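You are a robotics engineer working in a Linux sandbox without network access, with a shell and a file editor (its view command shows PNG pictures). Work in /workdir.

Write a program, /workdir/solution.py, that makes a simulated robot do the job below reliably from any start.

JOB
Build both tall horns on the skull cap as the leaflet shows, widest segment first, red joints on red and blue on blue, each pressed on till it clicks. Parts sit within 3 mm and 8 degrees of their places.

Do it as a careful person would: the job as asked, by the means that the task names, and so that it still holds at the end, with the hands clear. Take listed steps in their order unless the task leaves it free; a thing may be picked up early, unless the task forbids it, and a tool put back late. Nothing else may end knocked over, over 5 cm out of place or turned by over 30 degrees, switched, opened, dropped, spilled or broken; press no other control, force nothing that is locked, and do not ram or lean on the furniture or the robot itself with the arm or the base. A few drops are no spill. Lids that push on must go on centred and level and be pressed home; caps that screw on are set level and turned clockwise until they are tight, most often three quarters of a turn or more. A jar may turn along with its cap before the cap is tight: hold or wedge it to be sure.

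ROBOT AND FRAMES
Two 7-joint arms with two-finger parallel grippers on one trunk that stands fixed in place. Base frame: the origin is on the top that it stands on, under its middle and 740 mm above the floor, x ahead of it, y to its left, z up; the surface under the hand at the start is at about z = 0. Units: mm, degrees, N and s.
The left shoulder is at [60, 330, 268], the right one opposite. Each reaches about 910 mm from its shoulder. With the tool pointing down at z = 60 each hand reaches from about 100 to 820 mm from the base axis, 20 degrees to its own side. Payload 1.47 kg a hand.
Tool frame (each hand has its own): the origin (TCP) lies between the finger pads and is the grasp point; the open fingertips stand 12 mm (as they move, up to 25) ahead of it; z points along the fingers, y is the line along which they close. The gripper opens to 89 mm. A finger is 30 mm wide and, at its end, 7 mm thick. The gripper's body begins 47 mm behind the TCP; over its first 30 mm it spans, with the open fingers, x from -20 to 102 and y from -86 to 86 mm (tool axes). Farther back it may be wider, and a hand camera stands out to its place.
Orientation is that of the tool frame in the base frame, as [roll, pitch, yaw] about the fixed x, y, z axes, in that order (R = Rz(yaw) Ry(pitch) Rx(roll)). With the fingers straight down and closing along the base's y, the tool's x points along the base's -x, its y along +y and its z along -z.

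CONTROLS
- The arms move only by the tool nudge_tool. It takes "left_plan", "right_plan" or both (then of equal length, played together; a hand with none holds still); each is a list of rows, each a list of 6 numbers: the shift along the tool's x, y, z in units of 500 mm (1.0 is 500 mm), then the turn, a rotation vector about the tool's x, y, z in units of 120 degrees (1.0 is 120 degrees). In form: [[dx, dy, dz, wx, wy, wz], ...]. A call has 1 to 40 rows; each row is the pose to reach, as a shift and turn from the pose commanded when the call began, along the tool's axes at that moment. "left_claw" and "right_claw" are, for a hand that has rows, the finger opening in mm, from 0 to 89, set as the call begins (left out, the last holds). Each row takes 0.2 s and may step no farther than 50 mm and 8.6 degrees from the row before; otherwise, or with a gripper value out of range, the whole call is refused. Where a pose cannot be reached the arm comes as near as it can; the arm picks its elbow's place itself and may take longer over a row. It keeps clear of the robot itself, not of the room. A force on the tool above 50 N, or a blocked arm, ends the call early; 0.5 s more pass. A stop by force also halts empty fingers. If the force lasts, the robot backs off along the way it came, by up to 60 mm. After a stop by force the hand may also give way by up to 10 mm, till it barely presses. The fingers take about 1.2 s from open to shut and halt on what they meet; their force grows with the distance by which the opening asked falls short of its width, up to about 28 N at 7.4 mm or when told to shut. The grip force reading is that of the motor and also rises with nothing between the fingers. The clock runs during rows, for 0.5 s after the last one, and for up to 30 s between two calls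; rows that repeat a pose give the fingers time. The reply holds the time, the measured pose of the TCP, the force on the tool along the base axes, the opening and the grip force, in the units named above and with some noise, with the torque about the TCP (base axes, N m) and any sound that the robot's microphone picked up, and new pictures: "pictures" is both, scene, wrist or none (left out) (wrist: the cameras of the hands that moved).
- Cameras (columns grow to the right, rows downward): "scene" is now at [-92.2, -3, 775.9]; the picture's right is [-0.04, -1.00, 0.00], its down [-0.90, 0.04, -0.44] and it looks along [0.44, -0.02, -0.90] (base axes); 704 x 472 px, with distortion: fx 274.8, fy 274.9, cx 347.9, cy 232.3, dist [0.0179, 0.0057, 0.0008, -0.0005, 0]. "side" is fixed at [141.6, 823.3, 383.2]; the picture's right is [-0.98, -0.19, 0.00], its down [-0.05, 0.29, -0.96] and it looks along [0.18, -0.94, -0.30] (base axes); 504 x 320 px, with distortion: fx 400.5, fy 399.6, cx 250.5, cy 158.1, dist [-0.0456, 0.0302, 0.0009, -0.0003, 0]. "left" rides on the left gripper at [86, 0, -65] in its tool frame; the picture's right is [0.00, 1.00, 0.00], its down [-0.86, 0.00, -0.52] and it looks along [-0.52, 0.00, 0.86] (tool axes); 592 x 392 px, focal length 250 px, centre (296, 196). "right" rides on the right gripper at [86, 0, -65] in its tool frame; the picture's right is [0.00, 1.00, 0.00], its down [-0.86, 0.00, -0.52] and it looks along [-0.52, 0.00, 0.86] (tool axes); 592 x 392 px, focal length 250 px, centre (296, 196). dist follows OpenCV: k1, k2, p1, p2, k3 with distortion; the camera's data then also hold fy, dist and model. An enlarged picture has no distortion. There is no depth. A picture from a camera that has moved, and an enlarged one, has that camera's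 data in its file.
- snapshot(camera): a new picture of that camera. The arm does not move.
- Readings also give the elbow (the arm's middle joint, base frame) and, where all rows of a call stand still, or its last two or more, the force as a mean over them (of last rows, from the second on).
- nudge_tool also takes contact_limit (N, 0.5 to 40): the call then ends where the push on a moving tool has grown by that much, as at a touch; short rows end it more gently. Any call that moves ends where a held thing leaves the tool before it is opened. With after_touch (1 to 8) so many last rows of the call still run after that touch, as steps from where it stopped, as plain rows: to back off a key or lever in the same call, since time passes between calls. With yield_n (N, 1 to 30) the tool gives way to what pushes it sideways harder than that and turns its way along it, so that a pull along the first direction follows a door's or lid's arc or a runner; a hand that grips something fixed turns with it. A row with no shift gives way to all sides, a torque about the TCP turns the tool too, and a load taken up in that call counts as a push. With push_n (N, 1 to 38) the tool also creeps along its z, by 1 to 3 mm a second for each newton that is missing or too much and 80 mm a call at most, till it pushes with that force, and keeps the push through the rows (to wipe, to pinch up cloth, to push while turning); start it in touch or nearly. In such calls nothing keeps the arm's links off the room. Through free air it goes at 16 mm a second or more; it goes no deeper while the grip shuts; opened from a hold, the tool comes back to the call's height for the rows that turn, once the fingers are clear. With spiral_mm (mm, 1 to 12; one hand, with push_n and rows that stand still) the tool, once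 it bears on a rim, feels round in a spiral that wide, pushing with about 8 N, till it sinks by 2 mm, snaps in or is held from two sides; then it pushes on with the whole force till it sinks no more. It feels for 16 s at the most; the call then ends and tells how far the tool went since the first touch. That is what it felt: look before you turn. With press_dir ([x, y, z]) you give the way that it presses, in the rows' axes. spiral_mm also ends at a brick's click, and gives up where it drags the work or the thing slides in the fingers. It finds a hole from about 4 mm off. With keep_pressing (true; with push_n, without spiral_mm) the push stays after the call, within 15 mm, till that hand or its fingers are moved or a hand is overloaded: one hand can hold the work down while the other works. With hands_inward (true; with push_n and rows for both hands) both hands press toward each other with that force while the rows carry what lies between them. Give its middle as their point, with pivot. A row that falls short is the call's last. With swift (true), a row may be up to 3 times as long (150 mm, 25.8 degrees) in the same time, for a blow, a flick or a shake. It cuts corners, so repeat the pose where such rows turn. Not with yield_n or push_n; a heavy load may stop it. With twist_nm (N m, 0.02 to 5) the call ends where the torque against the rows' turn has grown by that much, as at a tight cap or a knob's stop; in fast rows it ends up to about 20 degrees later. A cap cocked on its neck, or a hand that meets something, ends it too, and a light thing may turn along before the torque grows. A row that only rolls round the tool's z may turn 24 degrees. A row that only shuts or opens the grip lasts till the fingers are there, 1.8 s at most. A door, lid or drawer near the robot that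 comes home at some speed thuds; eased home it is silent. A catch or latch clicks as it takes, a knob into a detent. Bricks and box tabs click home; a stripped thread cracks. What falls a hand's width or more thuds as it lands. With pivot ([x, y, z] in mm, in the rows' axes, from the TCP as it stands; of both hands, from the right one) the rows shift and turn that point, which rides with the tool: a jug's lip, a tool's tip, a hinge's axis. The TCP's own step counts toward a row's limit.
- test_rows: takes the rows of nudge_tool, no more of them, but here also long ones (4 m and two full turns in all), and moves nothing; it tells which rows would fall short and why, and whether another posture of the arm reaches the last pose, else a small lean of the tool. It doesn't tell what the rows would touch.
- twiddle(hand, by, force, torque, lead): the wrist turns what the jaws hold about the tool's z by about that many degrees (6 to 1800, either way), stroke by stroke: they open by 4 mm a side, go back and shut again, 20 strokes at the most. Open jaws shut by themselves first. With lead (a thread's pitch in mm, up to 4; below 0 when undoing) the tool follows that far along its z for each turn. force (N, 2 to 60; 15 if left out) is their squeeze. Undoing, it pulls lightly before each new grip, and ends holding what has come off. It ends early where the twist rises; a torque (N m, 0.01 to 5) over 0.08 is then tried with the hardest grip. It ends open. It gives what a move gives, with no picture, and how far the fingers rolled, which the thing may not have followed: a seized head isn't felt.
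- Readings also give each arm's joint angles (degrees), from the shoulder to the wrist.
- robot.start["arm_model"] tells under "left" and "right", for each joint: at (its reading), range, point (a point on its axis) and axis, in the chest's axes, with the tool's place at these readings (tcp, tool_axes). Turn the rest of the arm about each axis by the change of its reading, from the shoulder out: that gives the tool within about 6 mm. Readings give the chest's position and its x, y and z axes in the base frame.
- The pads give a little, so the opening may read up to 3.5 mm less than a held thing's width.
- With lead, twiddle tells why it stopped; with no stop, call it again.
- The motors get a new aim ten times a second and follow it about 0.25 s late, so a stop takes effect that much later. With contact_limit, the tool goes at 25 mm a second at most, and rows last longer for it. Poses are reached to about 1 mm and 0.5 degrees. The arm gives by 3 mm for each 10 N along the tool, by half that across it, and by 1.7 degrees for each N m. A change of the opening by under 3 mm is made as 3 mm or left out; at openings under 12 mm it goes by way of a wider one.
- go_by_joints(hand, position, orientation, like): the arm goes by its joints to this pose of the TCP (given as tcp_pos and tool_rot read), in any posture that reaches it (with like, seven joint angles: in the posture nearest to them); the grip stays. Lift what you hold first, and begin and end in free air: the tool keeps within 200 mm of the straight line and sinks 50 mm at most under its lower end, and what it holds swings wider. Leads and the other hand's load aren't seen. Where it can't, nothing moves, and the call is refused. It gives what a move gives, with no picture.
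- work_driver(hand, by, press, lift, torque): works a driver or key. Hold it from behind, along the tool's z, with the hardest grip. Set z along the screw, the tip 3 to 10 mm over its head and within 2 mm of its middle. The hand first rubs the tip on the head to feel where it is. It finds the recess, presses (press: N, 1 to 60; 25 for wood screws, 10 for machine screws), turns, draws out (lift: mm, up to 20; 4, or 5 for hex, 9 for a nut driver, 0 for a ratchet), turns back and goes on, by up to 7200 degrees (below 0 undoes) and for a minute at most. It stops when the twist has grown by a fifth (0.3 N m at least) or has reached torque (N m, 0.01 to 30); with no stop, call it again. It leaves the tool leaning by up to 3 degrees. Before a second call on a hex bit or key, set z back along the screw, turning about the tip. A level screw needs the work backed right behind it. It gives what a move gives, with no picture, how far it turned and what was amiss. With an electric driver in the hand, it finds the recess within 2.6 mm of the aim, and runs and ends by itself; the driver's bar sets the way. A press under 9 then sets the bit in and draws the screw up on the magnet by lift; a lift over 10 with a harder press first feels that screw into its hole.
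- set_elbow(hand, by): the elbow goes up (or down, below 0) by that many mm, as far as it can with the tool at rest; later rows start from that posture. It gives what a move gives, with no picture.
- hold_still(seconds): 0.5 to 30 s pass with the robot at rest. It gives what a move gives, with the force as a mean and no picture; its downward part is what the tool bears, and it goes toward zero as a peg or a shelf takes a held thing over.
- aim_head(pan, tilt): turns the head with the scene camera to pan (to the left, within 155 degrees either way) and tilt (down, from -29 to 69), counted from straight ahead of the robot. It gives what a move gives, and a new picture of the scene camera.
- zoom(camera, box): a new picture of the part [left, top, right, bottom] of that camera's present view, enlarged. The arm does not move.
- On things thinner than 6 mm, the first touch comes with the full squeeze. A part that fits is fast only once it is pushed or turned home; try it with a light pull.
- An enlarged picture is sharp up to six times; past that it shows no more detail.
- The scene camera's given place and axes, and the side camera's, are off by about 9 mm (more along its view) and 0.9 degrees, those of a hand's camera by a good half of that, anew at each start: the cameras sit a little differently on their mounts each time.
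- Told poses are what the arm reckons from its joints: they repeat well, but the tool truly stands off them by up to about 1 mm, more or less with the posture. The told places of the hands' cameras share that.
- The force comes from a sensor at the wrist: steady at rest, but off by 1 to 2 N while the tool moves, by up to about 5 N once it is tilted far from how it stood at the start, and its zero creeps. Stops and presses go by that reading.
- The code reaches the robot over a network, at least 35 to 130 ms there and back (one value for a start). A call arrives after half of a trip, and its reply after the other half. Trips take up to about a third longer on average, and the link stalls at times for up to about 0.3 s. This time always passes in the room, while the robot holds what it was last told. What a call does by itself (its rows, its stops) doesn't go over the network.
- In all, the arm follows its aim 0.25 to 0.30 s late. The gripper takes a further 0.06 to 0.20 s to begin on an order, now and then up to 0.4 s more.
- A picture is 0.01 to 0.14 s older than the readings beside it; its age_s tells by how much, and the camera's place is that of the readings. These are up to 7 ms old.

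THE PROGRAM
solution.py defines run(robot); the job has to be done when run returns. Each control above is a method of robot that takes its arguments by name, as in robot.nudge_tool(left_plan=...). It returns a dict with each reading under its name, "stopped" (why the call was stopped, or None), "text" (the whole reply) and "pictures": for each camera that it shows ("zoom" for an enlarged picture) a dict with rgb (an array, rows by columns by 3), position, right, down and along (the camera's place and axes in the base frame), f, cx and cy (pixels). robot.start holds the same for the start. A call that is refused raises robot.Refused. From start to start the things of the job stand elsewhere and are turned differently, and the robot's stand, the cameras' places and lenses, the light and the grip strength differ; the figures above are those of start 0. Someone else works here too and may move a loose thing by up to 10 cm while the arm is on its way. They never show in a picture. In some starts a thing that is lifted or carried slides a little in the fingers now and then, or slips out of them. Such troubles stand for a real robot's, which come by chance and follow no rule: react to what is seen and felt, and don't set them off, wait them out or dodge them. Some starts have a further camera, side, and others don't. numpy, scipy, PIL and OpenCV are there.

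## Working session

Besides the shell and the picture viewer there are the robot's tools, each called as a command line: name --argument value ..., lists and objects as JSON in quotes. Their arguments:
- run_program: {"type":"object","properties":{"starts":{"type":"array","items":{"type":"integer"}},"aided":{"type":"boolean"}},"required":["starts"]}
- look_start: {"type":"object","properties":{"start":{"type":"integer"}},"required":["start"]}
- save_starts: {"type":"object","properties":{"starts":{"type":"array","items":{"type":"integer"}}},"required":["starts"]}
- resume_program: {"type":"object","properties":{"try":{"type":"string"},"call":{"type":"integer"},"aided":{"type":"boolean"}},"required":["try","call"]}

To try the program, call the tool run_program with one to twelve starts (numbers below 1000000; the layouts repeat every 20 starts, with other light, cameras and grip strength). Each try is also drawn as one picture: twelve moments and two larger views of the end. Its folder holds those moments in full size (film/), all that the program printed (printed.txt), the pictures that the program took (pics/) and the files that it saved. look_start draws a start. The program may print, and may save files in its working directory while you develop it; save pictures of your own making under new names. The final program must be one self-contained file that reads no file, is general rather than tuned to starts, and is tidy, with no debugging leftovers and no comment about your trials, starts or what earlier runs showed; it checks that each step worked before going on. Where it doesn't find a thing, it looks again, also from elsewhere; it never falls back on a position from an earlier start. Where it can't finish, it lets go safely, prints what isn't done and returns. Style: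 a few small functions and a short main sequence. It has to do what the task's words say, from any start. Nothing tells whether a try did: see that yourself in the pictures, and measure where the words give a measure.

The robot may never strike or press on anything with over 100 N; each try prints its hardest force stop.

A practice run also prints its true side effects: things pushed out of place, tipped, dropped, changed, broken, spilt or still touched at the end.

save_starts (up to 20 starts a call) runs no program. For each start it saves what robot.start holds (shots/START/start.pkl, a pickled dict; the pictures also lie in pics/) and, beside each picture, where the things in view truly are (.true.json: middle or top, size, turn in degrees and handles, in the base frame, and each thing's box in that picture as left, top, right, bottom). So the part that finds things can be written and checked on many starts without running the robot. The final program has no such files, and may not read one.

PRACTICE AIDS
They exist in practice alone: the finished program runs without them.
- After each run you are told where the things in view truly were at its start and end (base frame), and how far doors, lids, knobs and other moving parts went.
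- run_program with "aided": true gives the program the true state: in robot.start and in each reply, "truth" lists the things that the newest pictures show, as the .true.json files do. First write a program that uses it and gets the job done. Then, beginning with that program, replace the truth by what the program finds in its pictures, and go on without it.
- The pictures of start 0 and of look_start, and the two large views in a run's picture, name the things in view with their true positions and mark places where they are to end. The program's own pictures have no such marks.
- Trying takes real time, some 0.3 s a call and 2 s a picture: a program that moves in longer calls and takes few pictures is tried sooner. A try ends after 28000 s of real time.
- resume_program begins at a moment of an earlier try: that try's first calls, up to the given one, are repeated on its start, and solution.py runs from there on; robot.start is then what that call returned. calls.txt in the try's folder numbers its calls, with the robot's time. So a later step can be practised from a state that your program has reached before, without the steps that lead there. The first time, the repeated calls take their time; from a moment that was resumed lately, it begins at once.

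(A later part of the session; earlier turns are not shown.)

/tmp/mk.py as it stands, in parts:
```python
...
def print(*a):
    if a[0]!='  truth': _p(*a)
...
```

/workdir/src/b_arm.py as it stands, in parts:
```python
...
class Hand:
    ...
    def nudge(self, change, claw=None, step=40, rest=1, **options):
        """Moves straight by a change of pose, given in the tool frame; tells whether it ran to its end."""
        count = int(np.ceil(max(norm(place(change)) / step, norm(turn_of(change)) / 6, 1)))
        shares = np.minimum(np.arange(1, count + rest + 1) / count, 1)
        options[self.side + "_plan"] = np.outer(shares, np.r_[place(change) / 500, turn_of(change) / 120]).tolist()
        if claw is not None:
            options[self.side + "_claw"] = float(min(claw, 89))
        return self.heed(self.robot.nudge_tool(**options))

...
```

View /tmp/o.png

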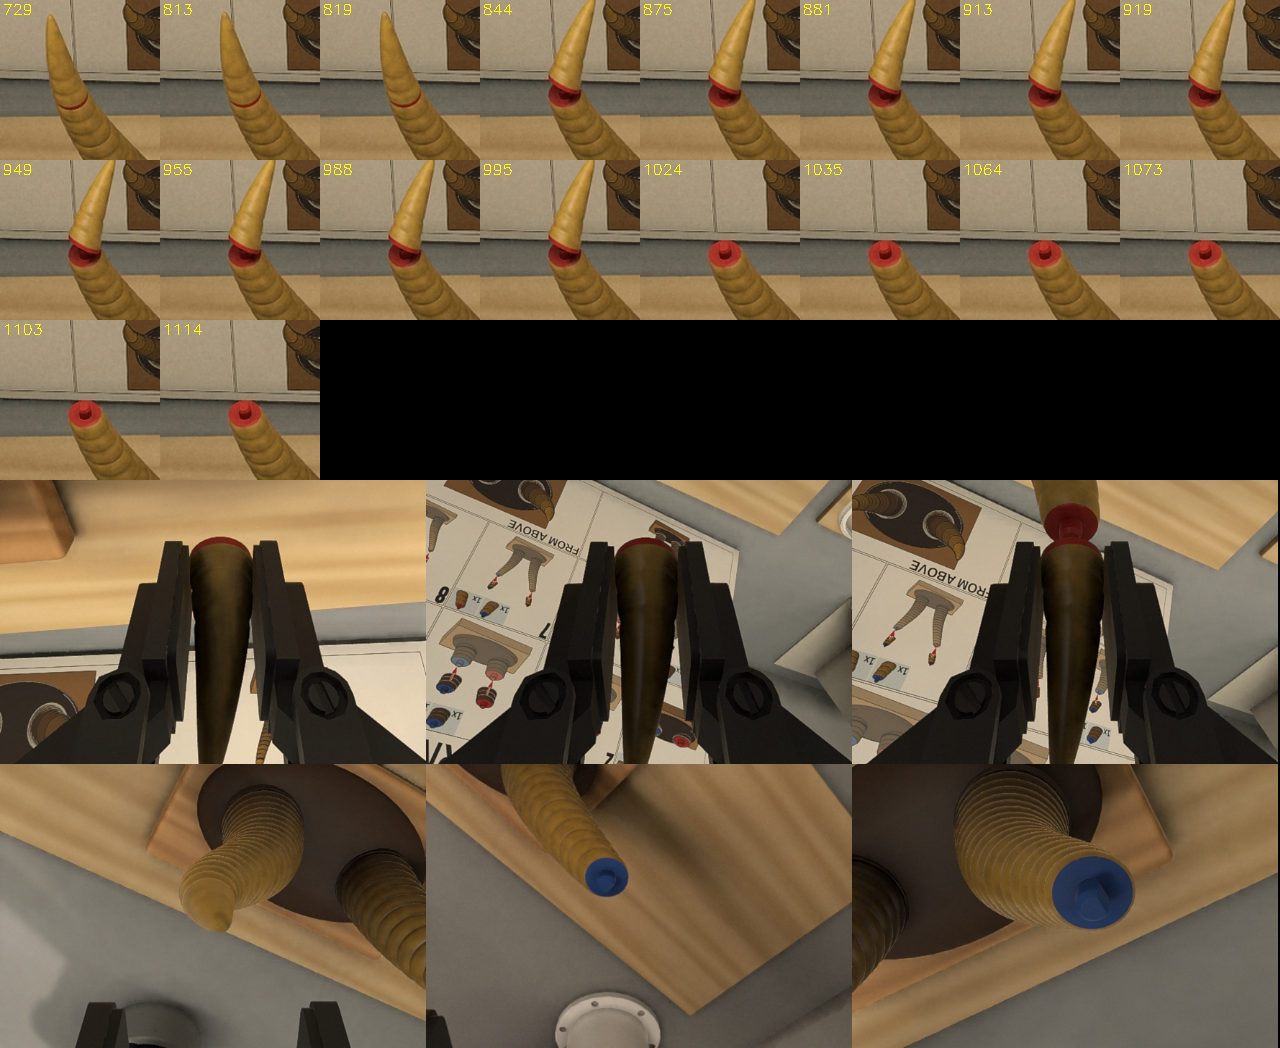

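```bash
cd /workdir && awk '($1>=819 && $1<=843)' runs/060_start204/log.txt | grep -v zoom | sed -E "s/nudge_tool //; s/'position'.*'like'//; s/, 'orientation': \[[^]]*\]//; s/-> [0-9.]+ //; s/M \[[^]]*\]//" | cut -c1-220; python - <<'E'
import glob,re,numpy as np
for f in sorted(glob.glob('runs/054*/notes.txt')+glob.glob('runs/060*/notes.txt')):
    S=[];lv=0
    for l in open(f):
        m=re.search(r'PART (\d) (-?1)',l)
        if m: lv=int(m[1])
        m=re.search(r'SNAP between (\[.*?\]) (\[.*?\])',l)
        if m: a,b=eval(m[1]),eval(m[2]); S.append((f'{a[2]:.0f}' if a[2]>8 else f'<{b[2]:.0f}') if lv<6 else f'T{b}')
    print(f[9:-10],' '.join(S))
E
```

```text
821 {'left_plan': [0.0, 0.0, 0.0, 0.0, 0.0, 0.0, 5], 'left_claw': 89.0} [358.8, 330.8, 437.3] [-179.9, -0.2, -89.8] F [-0.2, -0.7, -0.7]  w 88.8 q [-1, -30, 0, 110, 0, 100, -90] []
822 go_by_joints {'hand': 'left', : [11.2, -33.0, 2.4, 166.4, 1.8, 46.6, 102.0]} [315.4, 269.7, 116.2] [-179.9, -0.1, 90.2] F [0.3, -0.6, -0.6]  w 88.8 q [10, -33, 4, 166, 3, 47, 101] []
823 {'left_plan': [-0.4, 0.1, -0.2, -0.1, -0.1, 0.2, 4]} [315.8, 268.7, 116.4] [-179.9, -0.1, 89.7] F [0.4, -0.4, -0.5]  w 88.8 q [10, -33, 4, 166, 3, 47, 101] []
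825 {'left_plan': [0.0, 0.0, 0.0, 0.0, 0.0, 0.0, 5], 'left_claw': 36.53702714150624} [315.8, 268.7, 116.4] [-179.9, -0.1, 89.7] F [0.4, -0.3, -0.4]  w 36.8 q [10, -33, 4, 166, 3, 47, 101] []
826 go_by_joints {'hand': 'left', : [-0.0, -12.2, 27.5, 148.6, -11.4, 59.5, -36.0]} [337.5, 244.9, 112.2] [-179.8, 22.6, -69.5] F [-0.4, -0.3, -0.1]  w 36.8 q [2, -12, 25, 149, -12, 59, -36] []
827 {'left_plan': [-0.0, 0.4, 0.2, -0.2, -0.1, -0.1, 4]} [337.0, 245.1, 112.2] [179.7, 22.8, -69.6] F [-0.4, -0.4, -0.3]  w 36.8 q [2, -12, 25, 148, -12, 60, -36] []
829 {'left_plan': [0.4, -0.5, 54.8, 0.2, 0.1, -0.2, 4]} [329.3, 264.7, 61.4] [179.8, 22.7, -69.1] F [0.0, -0.3, -0.1]  w 36.8 q [0, -6, 24, 154, -18, 50, -32] []
831 {'left_plan': [0.5, -0.4, -0.4, 0.3, -0.0, 0.1, 3]} [330.5, 264.6, 61.3] [-179.4, 22.9, -68.8] F [0.0, -0.6, -0.1]  w 36.8 q [0, -6, 24, 154, -18, 49, -31] []
832 {'contact_limit': 6, 'left_plan': [0.0, 0.8, 24.8, -0.4, 0.2, 0.4, 14]} [326.4, 272.7, 38.6] [179.8, 22.8, -69.5] F [-0.2, -0.6, -0.5]  w 36.8 q [-1, -2, 24, 155, -22, 45, -29] []
834 {'left_plan': [0.0, 0.0, 0.0, 0.0, 0.0, 0.0, 5], 'left_claw': 0.0} [326.5, 272.7, 38.7] [179.9, 22.8, -69.5] F [0.2, -0.9, 0.1]  w 19.2 q [-1, -2, 24, 155, -22, 45, -29] []
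835 {'left_plan': [-31.0, 0.1, -73.7, 0.0, 0.0, 0.0, 6]} [326.4, 273.5, 118.9] [179.8, 22.8, -69.5] F [0.0, -0.3, -0.6]  w 19.2 q [2, -17, 22, 152, -12, 60, -40] []
837 go_by_joints {'hand': 'left', : [-16.8, 25.2, 55.4, 128.1, -36.3, 93.4, 168.0]} [332.9, 248.5, 95.5] [-169.4, -51.6, 100.0] F [-0.4, -0.9, 0.2]  w 19.2 q [-13, 23, 51, 128, -35, 92, 167] ['the left wrist leant on som
838 {'left_plan': [0.2, 0.2, -0.1, 0.1, -0.3, -0.0, 4]} [332.9, 248.4, 95.5] [-169.3, -51.1, 99.9] F [-0.8, -0.6, 0.3]  w 19.2 q [-13, 23, 51, 128, -35, 92, 166] []
839 {'left_plan': [-13.7, 2.3, 61.0, 0.0, 0.2, -0.2, 6]} [317.6, 285.0, 47.5] [-169.3, -51.1, 99.9] F [-0.3, -0.6, 0.2]  w 19.2 q [-14, 25, 47, 136, -40, 84, 169] []
840 {'contact_limit': 3, 'left_plan': [-19.5, 2.9, 15.4, -0.0, 0.0, -0.0, 14]} [317.8, 285.2, 39.5] [-169.3, -51.1, 100.3] F [0.0, -0.5, 0.9]  w 19.2 q [-15, 27, 47, 135, -41, 84, 170] ["stopped in row 6 (left hand): the
841 {'left_plan': [0.0, 0.0, 0.0, 0.0, 0.0, 0.0, 5], 'left_claw': 36.53702714150624} [317.8, 285.2, 39.5] [-169.3, -51.1, 100.4] F [-0.4, -0.7, 0.5]  w 36.0 q [-15, 27, 47, 135, -41, 84, 170] []
842 {'left_plan': [0.0, -0.0, -80.0, 0.0, 0.0, -0.0, 7]} [343.2, 227.1, 89.3] [-169.3, -51.1, 100.4] F [-0.6, -0.9, 0.2]  w 36.0 q [-9, 28, 49, 124, -35, 94, 168] []
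843 go_by_joints {'hand': 'left', : [0.0, -30.0, 0.0, 110.0, 0.0, 100.0, -90.0]} [358.6, 330.1, 437.7] [-179.9, 0.0, -90.0] F [0.1, -0.5, -0.5]  w 36.0 q [-1, -30, 1, 110, 0, 100, -90] []
start107 28 27 29 25 26 25 27 20 18 22 23 24 T[-5.7, 8.7, 28.3] T[-7.8, -6.5, 31.9]
start108 <20 27 32 24 <26 21 19 27 25 29 26 26 T[-6.6, 10.2, 31.7] T[2.1, 2.1, 23.3]
start109 <21 26 27 23 25 23 25 28 24 26 18 <22 T[-2.4, 11.6, 30.7] T[-0.1, 3.2, 28.0]
start110 27 <22 32 29 27 22 24 <19 22 <18 23 <21 T[-7.5, 10.8, 33.5] T[-2.3, 7.1, 29.0]
start111 29 30 24 24 <20 22 23 <17 20 20 25 <24 T[-5.4, 10.5, 31.4] T[-3.0, 6.0, 31.2]
start112 <26 25 13 <21 22 23 <22 22 20 24 26 <21 T[-4.4, 11.5, 31.8]
start113 <21 20 23 <21 29 21 21 <20 29 20 26 24 T[-5.4, 9.3, 32.5] T[-1.6, 5.3, 32.0]
start2 29 <19 <20 25 29 22 22 22 22 19 26 25 T[-4.7, 9.1, 30.2] T[0.9, 7.2, 30.6]
start200 25 <23 29 20 23 21 22 26 24 22 23 20 T[-5.9, 10.5, 32.5] T[-2.2, 5.0, 28.2]
start201 24 <19 <21 22 25 27 20 24 <20 23 19 30 T[-6.7, 12.0, 31.4] T[-1.8, 5.9, 31.9]
start203 26 <23 <22 29 27 27 24 23 25 26 19 24 T[-4.4, 7.8, 34.7] T[0.0, 2.8, 26.3]
start204 29 30 <21 <18 <17 24 21 20 22 20 19 <19 T[-7.1, 8.5, 31.6]
start214 <21 22 <21 <22 30 26 20 24 21 26 23 <19 T[-5.7, 9.8, 31.9] T[1.4, 6.6, 34.1]
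start215 <29 24 <18 <19 24 25 28 22 26 22 22 25 T[-5.4, 11.2, 31.5] T[1.4, 4.0, 24.1]
start216 22 <23 25 29 29 28 22 23 22 23 20 28 T[-7.1, 11.5, 31.5] T[-1.9, 6.1, 29.5]
start217 28 32 23 28 24 <21 20 22 20 24 19 <24 T[-5.4, 9.4, 31.7] T[-3.1, 6.9, 32.5]
start218 25 <24 <22 26 28 22 27 28 25 19 22 28 T[-6.5, 10.8, 34.5] T[-2.9, 5.4, 29.4]
start219 20 <24 24 <21 23 20 28 20 24 20 21 24 T[-7.6, 10.8, 31.3] T[-1.5, 5.0, 31.7]
```

```bash
cd /workdir; ls; wc -l src/*; cat mk.sh; cat src/a_head.py
```

```text
dev
mk.sh
pics
runs
shots
solution.py
src
start0
  101 src/a_head.py
  311 src/b_arm.py
  212 src/c_vision.py
  290 src/d_site.py
  314 src/e_task.py
 1228 total
cd /workdir; cat src/a_head.py src/b_arm.py src/c_vision.py src/d_site.py src/e_task.py dev/log.py > solution.py && python -m py_compile solution.py && rm -rf __pycache__
"""Builds both tall horns on the skull cap, level by level.

The head camera finds the parts roughly; a hand camera then measures each part, its place in the
fingers and the peg it goes on by fitting the part's outline. Poses are 4 x 4 matrices; mm, degrees, N.
"""
from collections import Counter, namedtuple
from contextlib import suppress
from itertools import product, starmap

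import cv2
import numpy as np
from numpy.lib.stride_tricks import sliding_window_view
from numpy.linalg import inv, norm
from scipy.optimize import least_squares
from scipy.signal import argrelmin
from scipy.spatial.transform import Rotation

RED, OCHRE, BLUE = -1, 0, 1     # red and blue are also the signs by which the horns are mirrored
TINTS = {RED: (1, -1.5, 0.5), OCHRE: (0, 1, -1), BLUE: (-0.5, -0.5, 1)}      # weights of log R, G, B
NAMES = {RED: "red", BLUE: "blue"}
TIP = 6                     # the level above the six segments
RISE = 27.0                 # height of a segment's body
JOINT_HEIGHT = 46.0         # of the cap's joints over the board
JOINT_SPACING = 92.0
CHAMFER = 1.25              # of a peg's top
FINGERTIPS = 24.0           # ahead of the TCP
UP = np.array([0.0, 0.0, 1.0])


class Trouble(Exception):
    """A step did not work out."""


class NoRoom(Trouble):
    """The hand cannot get there."""


# ---------------------------------------------------------------- geometry

def frame(shift=(0, 0, 0), turn=(0, 0, 0)):
    pose = np.eye(4)
    pose[:3, :3] = Rotation.from_rotvec(turn, degrees=True).as_matrix()
    pose[:3, 3] = shift
    return pose


def upright(point, yaw):
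    return frame(point, (0, 0, yaw))


def pointing_down(point, yaw, pitch=0, roll=0):
    """A tool pose; the hand's camera looks toward the yaw."""
    return upright(point, yaw) @ frame(turn=(0, 180 + pitch, 0)) @ frame(turn=(roll, 0, 0))


def raised(pose, height):
    return frame(height * UP) @ pose


def backed(tool, distance):
    return tool @ frame(-distance * UP)


def place(pose):
    return pose[:3, 3]


def turn_of(pose):
    return Rotation.from_matrix(pose[:3, :3]).as_rotvec(degrees=True)


def yaw_of(pose):
    return np.degrees(np.arctan2(pose[1, 0], pose[0, 0]))


def tilt_of(pose):
    """How far a thing is tilted, and toward which azimuth of its own."""
    x, y, z = pose[2, :3]
    return np.degrees(np.arctan2([np.hypot(x, y), -y], [z, -x]))


def apart(pose, other):
    return norm(place(pose) - place(other))


def carry(pose, points):
    return points @ pose[:3, :3].T + place(pose)


def unit(v):
    return v / norm(v, axis=-1, keepdims=True)


def swapped(matrices):
    return np.swapaxes(matrices, -1, -2)


def distances(a, b):
    return np.sqrt(np.abs((a * a).sum(-1)[..., None] + (b * b).sum(-1)[..., None, :] - 2 * a @ swapped(b)))
```

```bash
cd /workdir; cat src/b_arm.py
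```

```text
# ---------------------------------------------------------------- the arms and the room

UPPER_ARM, FOREARM, WRIST = np.array([[52.5, 0, 293], [-77.5, 0, 342.5], [-76, 0, 246.8]])
FLANGE = np.diag([-1.0, -1.0, 1.0])
LOWEST = np.array([-125, -65, -125, 15, -75, 15, -168])         # the wrist is never flipped
HIGHEST = np.array([125, 100, 125, 176, 75, 118, 168])
PARKS = np.array([(0, -30, 0, 110, 0, 100, -90), (-6, -42, 10, 105, 0, 117, -90), (100, 10, -104, 88, 10, 95, -90)], float)
# Balls that enclose an arm: link, origin (shoulder, elbow, wrist), x, y (inboard), z, radius.
ARM_BALLS = [
    (0, 0, 0, 0, -230, 88), (0, 0, 0, 0, -160, 52), (0, 0, 0, 0, -80, 54), (0, 0, 0, 0, 0, 58), (0, 0, 0, -30, -20, 60),
    (1, 0, 0, 75, 0, 58), (1, 0, 0, 75, 70, 56), (1, 0, 0, 65, 130, 56), (1, 0, 0, 0, 150, 52),
    (2, 0, 0, 0, 210, 52), (2, 1, -20, 0, -30, 54), (2, 1, 0, 0, 0, 54),
    (3, 1, 0, -72, 0, 54), (3, 1, -40, -72, 45, 52), (3, 1, -75, -65, 95, 52), (3, 1, -77, 0, 130, 48), (3, 1, -77, 0, 200, 46),
    (4, 2, 0, 0, -85, 48), (4, 2, 0, -45, -70, 46), (4, 2, 0, -50, 0, 48), (4, 2, 0, 0, 0, 48),
    (5, 2, -76, 0, 0, 46), (5, 2, -76, 0, 60, 44), (5, 2, -76, 0, 115, 48)]
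MOVING_BALLS, SHOULDER_BALLS, WRIST_BALLS = slice(4, None), slice(9), slice(17, None)


def hand_balls(opening):
    """Balls that enclose the gripper, its camera and its load: x, y, z, radius in the tool frame."""
    half = opening / 2
    tip = np.sqrt(55 ** 2 - (half - 9) ** 2) - 30
    finger = [(-8, 3, -6, 7), (8, 3, -6, 7), (0, 6, -22, 14), (0, 12, -42, 17), (0, 22, -68, 21)]
    body = [(0, 0, -115, 44), (-35, 0, -115, 28), (0, 22, -75, 30), (0, -22, -75, 30),
            (86, 0, -65, 20), (55, 0, -88, 16), (0, 0, 6, 22)]
    return np.array(body + [(x, side * (half + y), tip + z, r) for side in (1, -1) for x, y, z, r in finger])


def about(axis, angles):
    angles = np.asarray(angles)
    i, j = (axis + 1) % 3, (axis + 2) % 3
    turns = np.zeros(angles.shape + (3, 3))
    turns[..., axis, axis] = 1
    turns[..., i, i] = turns[..., j, j] = np.cos(angles)
    turns[..., j, i], turns[..., i, j] = np.sin(angles), -np.sin(angles)
    return turns


def triad(a, b):
    normal = unit(np.cross(a, b))
    return np.stack([a, normal, np.cross(a, normal)], -1)


class Arm:
    """Kinematics of one arm; the left one mirrors the right one."""

    def __init__(self, side):
        self.inboard = 1 if side == "right" else -1
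        self.shoulder = np.array([60, -330.0 * self.inboard, 268])
        self.signs = np.resize([self.inboard, 1], 7)

    def forward(self, q):
        """The links' turns, the shoulder, elbow and wrist, and the tool's place and turn."""
        links = [np.eye(3)]
        for i, angle in enumerate(np.moveaxis(np.radians(q * self.signs), -1, 0)):
            links.append(links[-1] @ about(1 if i % 2 else 2, angle))
        elbow = self.shoulder + links[3] @ UPPER_ARM
        wrist = elbow + links[4] @ FOREARM
        return links[1:], (self.shoulder, elbow, wrist), wrist + links[6] @ WRIST, links[7] @ FLANGE

    def balls(self, q, opening):
        links, origins, point, turn = self.forward(q)
        hand = hand_balls(opening)
        centres = np.stack([origins[o] + links[k] @ [x, y * self.inboard, z] for k, o, x, y, z, _ in ARM_BALLS], -2)
        centres = np.concatenate([centres, point[..., None, :] + hand[:, :3] @ swapped(turn)], -2)
        return centres, np.r_[[ball[5] for ball in ARM_BALLS], hand[:, 3]]

    @np.errstate(invalid="ignore")
    def postures(self, pose):
        """Joint angles that reach the pose, for a sweep of the last joint."""
        q7 = np.radians(np.arange(LOWEST[6], HIGHEST[6], 3))
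        link6 = pose[:3, :3] @ FLANGE @ about(2, -q7)
        reach = place(pose) - link6 @ WRIST - self.shoulder
        a, b = norm(UPPER_ARM), norm(FOREARM)
        q4 = (np.arccos(((reach ** 2).sum(1) - a * a - b * b) / (2 * a * b))
              + np.arcsin(UPPER_ARM[0] / a) - np.arcsin(FOREARM[0] / b))
        bend, reach, axis6 = about(1, q4), unit(reach), link6[:, :, 1]
        span = unit(UPPER_ARM + bend @ FOREARM)
        across = np.cross(axis6, reach)
        share = ((span * bend[:, :, 2]).sum(1) / norm(across, axis=1))[:, None]
        found = []
        for wrist in (1, -1):
            axis5 = unit(np.cross(across, axis6)) * share + wrist * unit(across) * np.sqrt(1 - share ** 2)
            link3 = triad(reach, axis5) @ swapped(triad(span, bend[:, :, 2]))
            rest = swapped(link3 @ bend) @ link6
            q5, q6 = np.arctan2(-rest[:, 0, 1], rest[:, 1, 1]), np.arctan2(-rest[:, 2, 0], rest[:, 2, 2])
            for s in (1, -1):
                found.append(np.c_[np.arctan2(s * link3[:, 1, 2], s * link3[:, 0, 2]), s * np.arccos(link3[:, 2, 2]),
                                   np.arctan2(s * link3[:, 2, 1], -s * link3[:, 2, 0]), q4, q5, q6, q7])
        q = np.degrees(np.concatenate(found)) * self.signs
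        return q[((q >= LOWEST) & (q <= HIGHEST)).all(1)]


def gap(balls, others):
    return (distances(balls[0], others[0]) - balls[1][:, None] - others[1]).min((-1, -2))


class Room:
    """The space the arms keep to: between the walls, under the shelf, before the leaning leaflet and off
    the things, which are upright cylinders (x, y, radius, top)."""

    def __init__(self):
        self.right, self.left, self.far = -465.0, 465.0, 420.0
        self.things = {"unseen": (520, 0, 380, 150), "unseen left": (330, 420, 200, 150), "unseen right": (330, -420, 200, 150)}

    def widen(self, y, margin):
        self.right, self.left = min(self.right, np.min(y - margin)), max(self.left, np.max(y + margin))

    def near(self, point, reach=28):
        """The names of the things that stand at a point."""
        return [name for name, thing in self.things.items() if norm(thing[:2] - point[:2]) < reach]

    def space_at(self, point):
        return min(norm(thing[:2] - point[:2]) - thing[2] for name, thing in self.things.items() if name != "part")

    def make_do(self):
        """Gives up some of the margin round the loose parts, which a finger may brush without harm."""
        self.things.update({name: np.subtract(thing, (0, 0, 10, 10)) for name, thing in self.things.items() if name[0] == "loose"})

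    def clearance(self, balls, other_arm, ignore=(), slack=-10):
        centres, r = balls
        x, y, z = np.moveaxis(centres, -1, 0)
        walls = np.minimum(y - self.right, self.left - y) + 12
        leaflet = np.maximum((self.far + z / 2 - x) / 1.12, np.minimum(z - 275, self.far + 225 - x)) + 8
        head_post = np.hypot(y, x + 0.14 * z) - 55
        table = z + np.repeat([np.inf, -8, 16], [6, len(ARM_BALLS) - 6, len(r) - len(ARM_BALLS)])
        shelf = 820 - z - 0.3 * np.maximum(x - 300, 0)
        free = np.min([walls, leaflet, head_post, table, shelf], 0)
        things = np.array([thing for name, thing in self.things.items() if name not in ignore])
        if len(things):
            beside = np.maximum(distances(centres[..., :2], things[:, :2]) - things[:, 2], 0)
            free = np.minimum(free, np.hypot(beside, np.maximum(z[..., None] - things[:, 3], 0)).min(-1) + slack)
        own = gap(*[(centres[..., part, :], r[part]) for part in (WRIST_BALLS, SHOULDER_BALLS)]) + 10
        return np.min([(free - r)[..., MOVING_BALLS].min(-1), own, gap(balls, other_arm) - 28], 0)


def awkwardness(q, clearance):
    return 30 * np.exp((26 - clearance.clip(-20, 40)) / 6) + np.abs(q[:, 4])


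class Hand:
    """One arm with its gripper and camera."""

    def __init__(self, robot, side, room):
        self.robot, self.side, self.room, self.arm = robot, side, room, Arm(side)
        self.other = None
        self.reply = robot.start
        self.mount = frame((86, 0, -65), (0, -31.2, 0)) @ frame(turn=(0, 0, 90))
        self.random = np.random.default_rng(0)
        self.grip = None            # the held part's pose in the tool frame
        self.snapped = False
        centres, r = self.balls()
        room.widen(centres[:, 1], r - 25)

    def read(self, name):
        return np.array(self.reply[f"{self.side}_{name}"], float)

    @property
    def pose(self):
        return frame(self.read("tcp_pos"), Rotation.from_euler("xyz", self.read("tool_rot"), degrees=True).as_rotvec(degrees=True))

    def balls(self, q=None):
        return self.arm.balls(self.read("joint angles") if q is None else q, self.read("width").clip(40, 89))

    def heed(self, reply):
        """Takes in the reply to a move; tells whether the move ran to its end."""
        self.reply = reply
        self.snapped |= "snap" in reply["text"]
        if self.grip is not None and ("left the tool" in reply["text"] or self.read("width") < 5):
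            self.grip = None
            raise Trouble("it slipped out of the fingers")
        return not reply["stopped"]

    def nudge(self, change, claw=None, step=40, rest=1, **options):
        """Moves straight by a change of pose, given in the tool frame; tells whether it ran to its end."""
        count = int(np.ceil(max(norm(place(change)) / step, norm(turn_of(change)) / 6, 1)))
        shares = np.minimum(np.arange(1, count + rest + 1) / count, 1)
        options[self.side + "_plan"] = np.outer(shares, np.r_[place(change) / 500, turn_of(change) / 120]).tolist()
        if claw is not None:
            options[self.side + "_claw"] = float(min(claw, 89))
        return self.heed(self.robot.nudge_tool(**options))

    def shift(self, by, **options):
        return self.nudge(frame(self.pose[:3, :3].T @ by), **options)

    def go(self, pose, **options):
        """Moves straight to a pose; tells whether it got there."""
        done = self.nudge(inv(self.pose) @ pose, **options)
        return done and apart(self.pose, pose) < 3

    def open_to(self, width):
        if abs(self.read("width") - width) > 2:
            self.nudge(np.eye(4), claw=width, rest=4)

    def touch(self, pose, force):
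        """Moves gently toward a pose; tells whether it met something on the way."""
        return not self.nudge(inv(self.pose) @ pose, step=2, contact_limit=force)

    def press(self, lowest, most, rest_force, stroke=3):
        """Presses down, in one stroke and then in small steps that give way sideways, till it snaps,
        sinks to a pose or bears the given force."""
        aim, step = place(self.pose), -stroke * UP
        for _ in range(32):
            aim = aim + step if self.shift(step, step=norm(step) / 1.9, rest=2) else place(self.pose)
            force = self.read("wrist_force") - rest_force
            if self.snapped or force[2] > most or self.pose[2, 3] < lowest[2, 3]:
                break
            step = np.r_[0.2 * force[:2], -np.clip(0.3 * (most + 2 - force[2]), 0.8, 3 if force[2] < 5 else 1.8)]
        self.shift(place(self.pose) - aim, step=4)

    def stations(self, poses, opening, other_arm):
        """Postures at the first pose, and the least clearance on going on straight to what stands at the last."""
        ignore = self.room.near(carry(poses[-1], FINGERTIPS * UP))
        first = q = self.arm.postures(poses[0])
        if not len(first):
            return first, np.zeros(0)
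        clearance = self.room.clearance(self.arm.balls(q, opening), other_arm)
        for pose in poses[1:]:
            options = self.arm.postures(pose)
            if not len(options):
                return options, np.zeros(0)
            before, q = q, options[distances(q, options).argmin(1)]
            clearance = np.minimum(clearance, self.room.clearance(self.arm.balls(q, opening), other_arm, ignore, 10))
            clearance[np.abs(q - before).max(1) > 45] = -99
        return first, clearance

    def rate(self, chains, wanted):
        """Cost and least clearance of joint moves along chains of postures; a tight start only has to be left."""
        start, end = chains[:, :-1], chains[:, 1:]
        length = norm((end - start) * [1, 1, 1, 1, 0.7, 0.7, 0.4], axis=-1)
        share = np.linspace(0, 1, int(np.clip(length.max() / 6, 8, 24)))[:, None, None, None]
        q = start + (end - start) * share
        clearance = self.room.clearance(self.balls(q), self.other.balls())
        covered = np.cumsum(length, 1) - length * (1 - share[..., 0])
        clearance += np.maximum(wanted - clearance[0, 0, 0] - 0.3 * covered, 0)
        tool = self.arm.forward(q)[2]
        z, astray = tool[..., 2], norm(tool - tool[0] - (tool[-1] - tool[0]) * share, axis=-1)
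        lowest = np.maximum(z[[0, -1]].min(0) - 55, np.minimum(z[0, :, :1], z[-1, :, -1:]).clip(max=110) - 35)
        clearance = np.min([clearance, 165 - astray, z - lowest], 0)
        least, tight = clearance.min((0, 2)), (np.maximum(22 - clearance, 0) ** 2).mean(0)
        return (length * (0.5 + tight / 30)).sum(1) + 10 * np.maximum(wanted - least, 0) ** 1.5, least

    def plan(self, goals, costs, fewest):
        """A clear chain of postures to one of the goals, with as few stops as will do."""
        here = self.read("joint angles")
        wanted = np.clip(self.room.clearance(self.balls(goals), self.other.balls()).max() - 2, 4, 16)
        best = np.inf, None, None
        for stops in range(fewest, 4):
            goal = self.random.integers(len(goals), size=150) if stops else np.arange(len(goals))
            chains = here + (goals[goal, None] - here) * np.linspace(0, 1, stops + 2)[:, None]
            kept = 0
            for spread in (30, 25, 20, 14, 10, 7, 4) if stops else (0,):
                inner = chains[kept:, 1:-1]
                inner += self.random.normal(0, spread, inner.shape) * (self.random.random(inner.shape) < 0.7)
                inner[:] = inner.clip(LOWEST + 6, HIGHEST - 6)
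                cost, least = self.rate(chains, wanted)
                cost += costs[goal] + 40 * stops
                order = np.argsort(cost)[:8]
                if cost[order[0]] < best[0]:
                    best = cost[order[0]], chains[order[0], 1:], least[order[0]]
                order, kept = np.resize(order, 64), 8
                chains, goal = chains[order], goal[order]
            if best[2] >= wanted:
                break
        return best[1] if best[2] >= wanted - 8 else None

    def reach(self, goals, costs):
        for fewest in (0, 0, 1, 2, 2):
            chain = self.plan(goals, costs, fewest)
            if chain is not None and all(self.take_posture(q) for q in chain):
                return
        raise NoRoom(f"the {self.side} arm finds no clear way")

    def take_posture(self, q):
        _, _, point, turn = self.arm.forward(q)
        try:
            reply = self.robot.go_by_joints(
                hand=self.side, position=point.tolist(), like=q.tolist(),
                orientation=Rotation.from_matrix(turn).as_euler("xyz", degrees=True).tolist())
        except self.robot.Refused:
            return False
        return self.heed(reply) and np.abs(self.balls()[0] - self.balls(q)[0]).max() < 35

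    def travel(self, poses, opening):
        """Goes to the first pose in a posture from which the others can be reached in a straight line."""
        q, clearance = self.stations(poses, opening, self.other.balls())
        if clearance.max(initial=0) < 3:
            raise NoRoom(f"the {self.side} hand has no room there")
        costs = awkwardness(q, clearance)
        order = np.argsort(costs + 0.2 * np.abs(q - self.read("joint angles")).max(1))[:16]
        self.reach(q[order], costs[order])
        self.go(poses[0], rest=3)

    def look(self, point, half, tool=None):
        """An enlarged picture of a point's surroundings."""
        camera = (self.pose if tool is None else tool) @ self.mount
        x, y, z = carry(inv(camera), point)
        corners = np.array([x - 1.5 * half, y - half, x + 1.5 * half, y + half]) * 250 / z + [296, 196, 296, 196]
        box = corners.clip([0, 0, 60, 40], [532, 352, 592, 392]).astype(int).tolist()
        return Picture(self.robot.zoom(camera=self.side, box=box)["pictures"]["zoom"], camera)

    def park(self, which=0):
        """Goes to a resting posture; where the other arm bars the way, that one goes first."""
        if np.abs(self.read("joint angles") - PARKS[which]).max() > 10:
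            try:
                self.reach(PARKS[[which]], np.zeros(1))
            except NoRoom:
                self.other.reach(PARKS[[0]], np.zeros(1))
                self.reach(PARKS[[which]], np.zeros(1))
```

```bash
cd /workdir; cat src/c_vision.py
```

```text
# ---------------------------------------------------------------- the parts and their pictures

AROUND = about(2, np.radians(np.arange(0, 360, 5)))[:, :, 0]
Patch = namedtuple("Patch", "middle radius sharpness round")


class Shape:
    """The slice of a horn between two levels, with the joint on top; without height, that joint alone.

    Its origin is the middle of its foot, and x points to the flat that keys its joints.
    """

    def __init__(self, colour, low, high):
        z = np.linspace(low * RISE, high * RISE, 60 * (high - low) + 1)
        t = z / (8 * RISE)
        spine = np.c_[58 * t - 7.38 * np.sin(2 * np.pi * t), colour * 46 * t * t, z]
        smooth = 1.25 + 23.8 * (1 - t) ** 0.7
        ribs = np.abs(np.sin(np.pi * z / 9)) ** 0.73 * np.interp(z, [90, 170, 195, 205], [0.072, 0.08, 0.045, -0.08])
        self.colour, self.level, self.pointed = colour, low, high == 8
        self.spine, self.radii = spine - spine[0], smooth * (1 + ribs)
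        self.top, self.face, self.peg = self.spine[-1], min(smooth[-1], 24.1), 0.42 * smooth[-1]
        self.flat, self.peg_height = 0.61 * self.peg, 9 if high < 4 else 8
        self.skin = self.spine[:, None] + self.radii[:, None, None] * AROUND
        self.middle = np.average(self.spine, 0, self.radii ** 2)

    def at(self, height):
        return np.array([np.interp(height, self.spine[:, 2], values) for values in self.spine.T])

    def holds(self, points, peg=True):
        z, local = points[..., 2], points - self.top
        x, y, r = (np.interp(z, self.spine[:, 2], values) for values in (*self.spine.T[:2], self.radii))
        body = (z > 0.12) & (z < self.top[2] - 0.12) & (np.hypot(points[..., 0] - x, points[..., 1] - y) < r - 0.12)
        below_top = self.peg_height - local[..., 2]
        return body | (peg and not self.pointed) & (local[..., 2] > 0) & (below_top > 0.12) & (local[..., 0] < self.flat - 0.12) & (
            norm(local[..., :2], axis=-1) < self.peg - 0.12 - np.maximum(CHAMFER - below_top, 0))

    def outline(self, eye):
        """Points and tangents of the body's outline."""
        height = self.spine[:, 2]
        slope = np.gradient(self.radii, height)[:, None] + np.gradient(self.spine, height, axis=0) @ AROUND.T
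        normal = AROUND - slope[..., None] * UP
        grid = np.dstack([self.skin, normal, ((eye - self.skin) * normal).sum(-1)])
        found = []
        for a, b in ((grid[:-1], grid[1:]), (grid[::2], np.roll(grid[::2], 1, 1))):
            a, b = (side[a[..., 6] * b[..., 6] < 0] for side in (a, b))
            graze = a + (b - a) * a[:, 6:] / (a[:, 6:] - b[:, 6:])
            found.append(np.c_[graze[:, :3], np.cross(graze[:, 3:6], eye - graze[:, :3])])
        found = np.concatenate(found)
        foot = np.c_[self.skin[0], np.cross(UP, AROUND)][(grid[0, :, 6] > 0) | (eye[2] < 0)]
        return np.r_[foot, found[~self.hides(found[:, :3], unit(found[:, :3] - eye))]]

    def rims(self):
        """Points and tangents of the joint's edges."""
        circle = np.c_[AROUND, np.cross(UP, AROUND)]
        found = [circle * np.repeat([self.face, 1], 3)]
        for radius, z in ((self.peg, 0), (self.peg, self.peg_height - CHAMFER), (self.peg - CHAMFER, self.peg_height)):
            arc = circle[::2] * np.repeat([radius, 1], 3) + [0, 0, z, 0, 0, 0]
            found.append(arc[arc[:, 0] < self.flat])
            if z in (0, self.peg_height):
                half = 0.85 * np.sqrt(max(radius ** 2 - self.flat ** 2, 0))
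                found.append([(self.flat, y, z, 0, 1, 0) for y in np.linspace(-half, half, int(10 * half) + 1)])
        return np.concatenate(found) + np.r_[self.top, 0, 0, 0]

    def tipped(self, tilt, toward):
        """Its pose on a floor at z = 0, with its middle over the origin, when tilted toward an azimuth of its own."""
        pose = upright((0, 0, 0), toward) @ frame(turn=(0, tilt, 0)) @ upright((0, 0, 0), -toward)
        points = np.r_[self.skin[::4].reshape(-1, 3), self.skin[-1] if self.pointed else self.rims()[:, :3]]
        pose[:3, 3] = np.r_[-carry(pose, self.middle)[:2], -carry(pose, points)[:, 2].min()]
        return pose

    def toppled(self):
        """The poses in which it can lie."""
        for toward in range(0, 360, 30):
            poses = [self.tipped(tilt, toward) for tilt in range(60, 186, 3)]
            heights = [carry(pose, self.middle)[2] for pose in poses]
            yield from (poses[i] for i in argrelmin(np.array(heights))[0])

    def hides(self, points, directions):
        return self.holds(points[:, None] + directions[:, None] * np.arange(0.6, 50, 0.9)[:, None]).any(1)

    def edges(self, eye):
        """The edge points seen from the eye, and for each the direction across its edge."""
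        found = np.concatenate(([self.outline(eye)] if self.top[2] else []) + ([] if self.pointed else [self.rims()]))
        sight = unit(eye - found[:, :3])
        seen = ~self.hides(found[:, :3], sight)
        return found[seen, :3], unit(np.cross(found[:, 3:], sight))[seen]


def contrast_of(change, colour):
    """How much a change of colour stands out; shading counts less than hue."""
    level = colour + 25
    shade = change.sum(2, keepdims=True) / level.sum(2, keepdims=True)
    return np.hypot(1.7 * shade[..., 0], 2.5 * norm(change - shade * level, axis=2) / level.mean(2))


class Picture:
    """An enlarged picture and the pose of its camera (x right, y down, z along the view)."""

    def __init__(self, data, camera):
        self.rgb = cv2.GaussianBlur(cv2.medianBlur(data["rgb"], 5).astype(np.float32), (0, 0), 0.8)
        self.f, self.middle = data["f"], np.array([data["cx"], data["cy"]]) - 0.5
        self.camera, self.size = camera, np.array(self.rgb.shape[1::-1])

    def project(self, points):
        local = carry(inv(self.camera), points)
        return local[..., :2] / local[..., 2:] * self.f + self.middle

    def on_level(self, pixels, z):
        rays = np.c_[(pixels - self.middle) / self.f, np.ones(len(pixels))] @ self.camera[:3, :3].T
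        return place(self.camera) + rays * (z - self.camera[2, 3]) / rays[:, 2:]

    def colours(self, points):
        u, v = np.moveaxis(self.project(points).astype(np.float32), -1, 0)
        return cv2.remap(self.rgb, u, v, cv2.INTER_LINEAR, borderMode=cv2.BORDER_REPLICATE)

    def edges_near(self, points, across, reach):
        """How far from each point, within reach, an edge lies, and how distinct it is (0 to 1)."""
        step = 0.6 * norm(points.mean(0) - place(self.camera)) / self.f
        count = int(max(reach / step, 3)) + 3
        offsets = step * np.arange(-count, count + 1)
        profile = self.colours(points[:, None] + across[:, None] * offsets[:, None])
        contrast = contrast_of(profile[:, 4:] - profile[:, :-4], profile[:, 2:-2])
        inner, before, after = contrast[:, 1:-1], contrast[:, :-2], contrast[:, 2:]
        peaks = np.where((inner > before) & (inner >= after), inner, 0)
        at = np.arange(len(points)), (peaks ** 0.75 * np.exp(-0.7 * np.linspace(-1, 1, 2 * count - 5) ** 2)).argmax(1)
        between = 0.5 * (after - before) / np.maximum(2 * inner - before - after, 1e-6)
        inside = (np.abs(2 * self.project(points) - self.size) < self.size - 10).all(1)
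        return offsets[3:-3][at[1]] + step * between[at].clip(-1, 1), inside * peaks[at] ** 2 / (peaks[at] ** 2 + 0.06 ** 2)


def fit(shape, guess, pictures, spread, reaches=(3, 2, 1.2, 0.7, 0.5)):
    """The pose that lays the shape's edges on those of the pictures, and how well they then match (0 to 1).

    The spread tells how far the guess may be off, along and about each axis of the cameras' frame of reference.
    """
    axes = np.kron(np.eye(2), guess[:3, :3]) / np.c_[list(spread)]
    pose, stiffness = guess, axes.T @ axes
    for reach in reaches:
        rows = []
        for picture in pictures:
            points, across = shape.edges(carry(inv(pose), place(picture.camera)))
            found = picture.edges_near(carry(pose, points), across @ pose[:3, :3].T, reach)
            rows.append(np.c_[across, np.radians(np.cross(points, across)), np.transpose(found)])
        slopes, offsets, strength = np.split(np.concatenate(rows), [6, 7], 1)
        drift, step = inv(guess) @ pose, np.zeros((6, 1))
        pull = stiffness @ np.r_[place(drift), turn_of(drift)][:, None]
        for width in (1, 0.5, 0.3, 0.3):
            weights = strength / (1 + ((offsets - slopes @ step) / (width * reach)) ** 2)
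            step = np.linalg.solve(slopes.T @ (weights * slopes) + stiffness, slopes.T @ (weights * offsets) - pull)
        pose = pose @ frame(*step.reshape(2, 3))
    return pose, weights.mean()


def patches(picture, colour, z):
    """Each sharp, solid patch of a colour, taken to lie at height z."""
    pixel = norm(picture.on_level(picture.size[None] / 2, z) - place(picture.camera)) / picture.f
    tint = np.log(picture.rgb + 12) @ np.float32(TINTS[colour])
    if colour == OCHRE:
        tint = cv2.morphologyEx(tint, cv2.MORPH_TOPHAT, np.ones((int(32 / pixel),) * 2))
    slope = np.hypot(*np.gradient(tint))
    found = []
    for threshold in np.geomspace(0.08, 1.0, 16):
        for contour in cv2.findContours(np.uint8(tint > threshold), cv2.RETR_LIST, cv2.CHAIN_APPROX_NONE)[0]:
            pixels = contour[:, 0]
            if len(pixels) < 20 / pixel or pixels.min() == 0 or (pixels == picture.size - 1).any():
                continue
            rim = np.float32(picture.on_level(pixels, z)[:, :2])
            area, x, y = (cv2.moments(rim)[key] for key in ("m00", "m10", "m01"))
            least = max(150 if colour == OCHRE else 40, 0.83 * cv2.contourArea(cv2.convexHull(rim)))
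            if least < area < 2500 and tint[tuple(np.int32(pixels.mean(0))[::-1])] > threshold:
                radius, sharpness = np.sqrt(area / np.pi), np.percentile(slope[pixels[:, 1], pixels[:, 0]], 25)
                found.append(Patch(np.array([x / area, y / area, z]), radius + pixel / 2, sharpness,
                                   radius > max(7, 0.85 * cv2.minEnclosingCircle(rim)[1])))
    return found


def clear_patches(pictures, colour, z):
    """The patches that the pictures show; of those that overlap, the clearest."""
    found, kept = [patch for picture in pictures for patch in patches(picture, colour, z)], []
    for patch in sorted(found, key=lambda patch: -patch.sharpness * patch.radius):
        if patch.sharpness > 0.008 and all(norm(patch.middle - o.middle) > max(patch.radius, o.radius) for o in kept):
            kept.append(patch)
    return kept


def edge_maps(picture, scale):
    """For each of eight directions, how near an edge across it lies to each pixel of the picture, scaled down."""
    small = cv2.resize(picture.rgb, None, fx=scale, fy=scale, interpolation=cv2.INTER_AREA)
    down, right = np.gradient(small, axis=(0, 1))
    contrast = np.array([contrast_of(2 * (right * np.cos(a) + down * np.sin(a)), small) for a in np.arange(8) * np.pi / 8])
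    strength = np.float32(contrast ** 2 / (contrast ** 2 + 0.25 ** 2))
    return np.array([cv2.GaussianBlur(one, (0, 0), 1) for one in (strength - np.roll(strength, 4, 0)).clip(0)])


def recognise(shape, poses, picture, spread, reach=32):
    """The best fit of a shape that lies in one of the poses, shifted along the floor by up to reach."""
    pixel = apart(poses[0], picture.camera) / picture.f
    maps = np.pad(edge_maps(picture, pixel), ((0, 0), (2 * reach,) * 2, (2 * reach,) * 2))
    windows = sliding_window_view(maps, (2 * reach + 1,) * 2, (1, 2))
    guesses = []
    for pose in poses:
        points, across = shape.edges(carry(inv(pose), place(picture.camera)))
        pixels = picture.project(carry(pose, points))
        du, dv = (picture.project(carry(pose, points + across)) - pixels).T
        u, v = np.int32((pixels + 0.5) * pixel + reach).clip(0, np.array(windows.shape[2:0:-1]) - 1).T
        scores = windows[np.int32(np.round(np.arctan2(dv, du) * 8 / np.pi)) % 8, v, u].mean(0)
        shift = (np.array(np.unravel_index(scores.argmax(), scores.shape)[::-1]) - reach) / pixel
        middle = carry(pose, shape.middle)
        guesses.append((scores.max(), frame(picture.on_level(picture.project(middle[None]) + shift, middle[2])[0] - middle) @ pose))
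    guesses.sort(key=lambda guess: -guess[0])
    tries = [fit(shape, guess, [picture], spread, (3, 2, 1.2, 0.8)) for _, guess in guesses[:12]]
    return fit(shape, max(tries, key=lambda found: found[1])[0], [picture], spread, (1.2, 0.7, 0.5))
```

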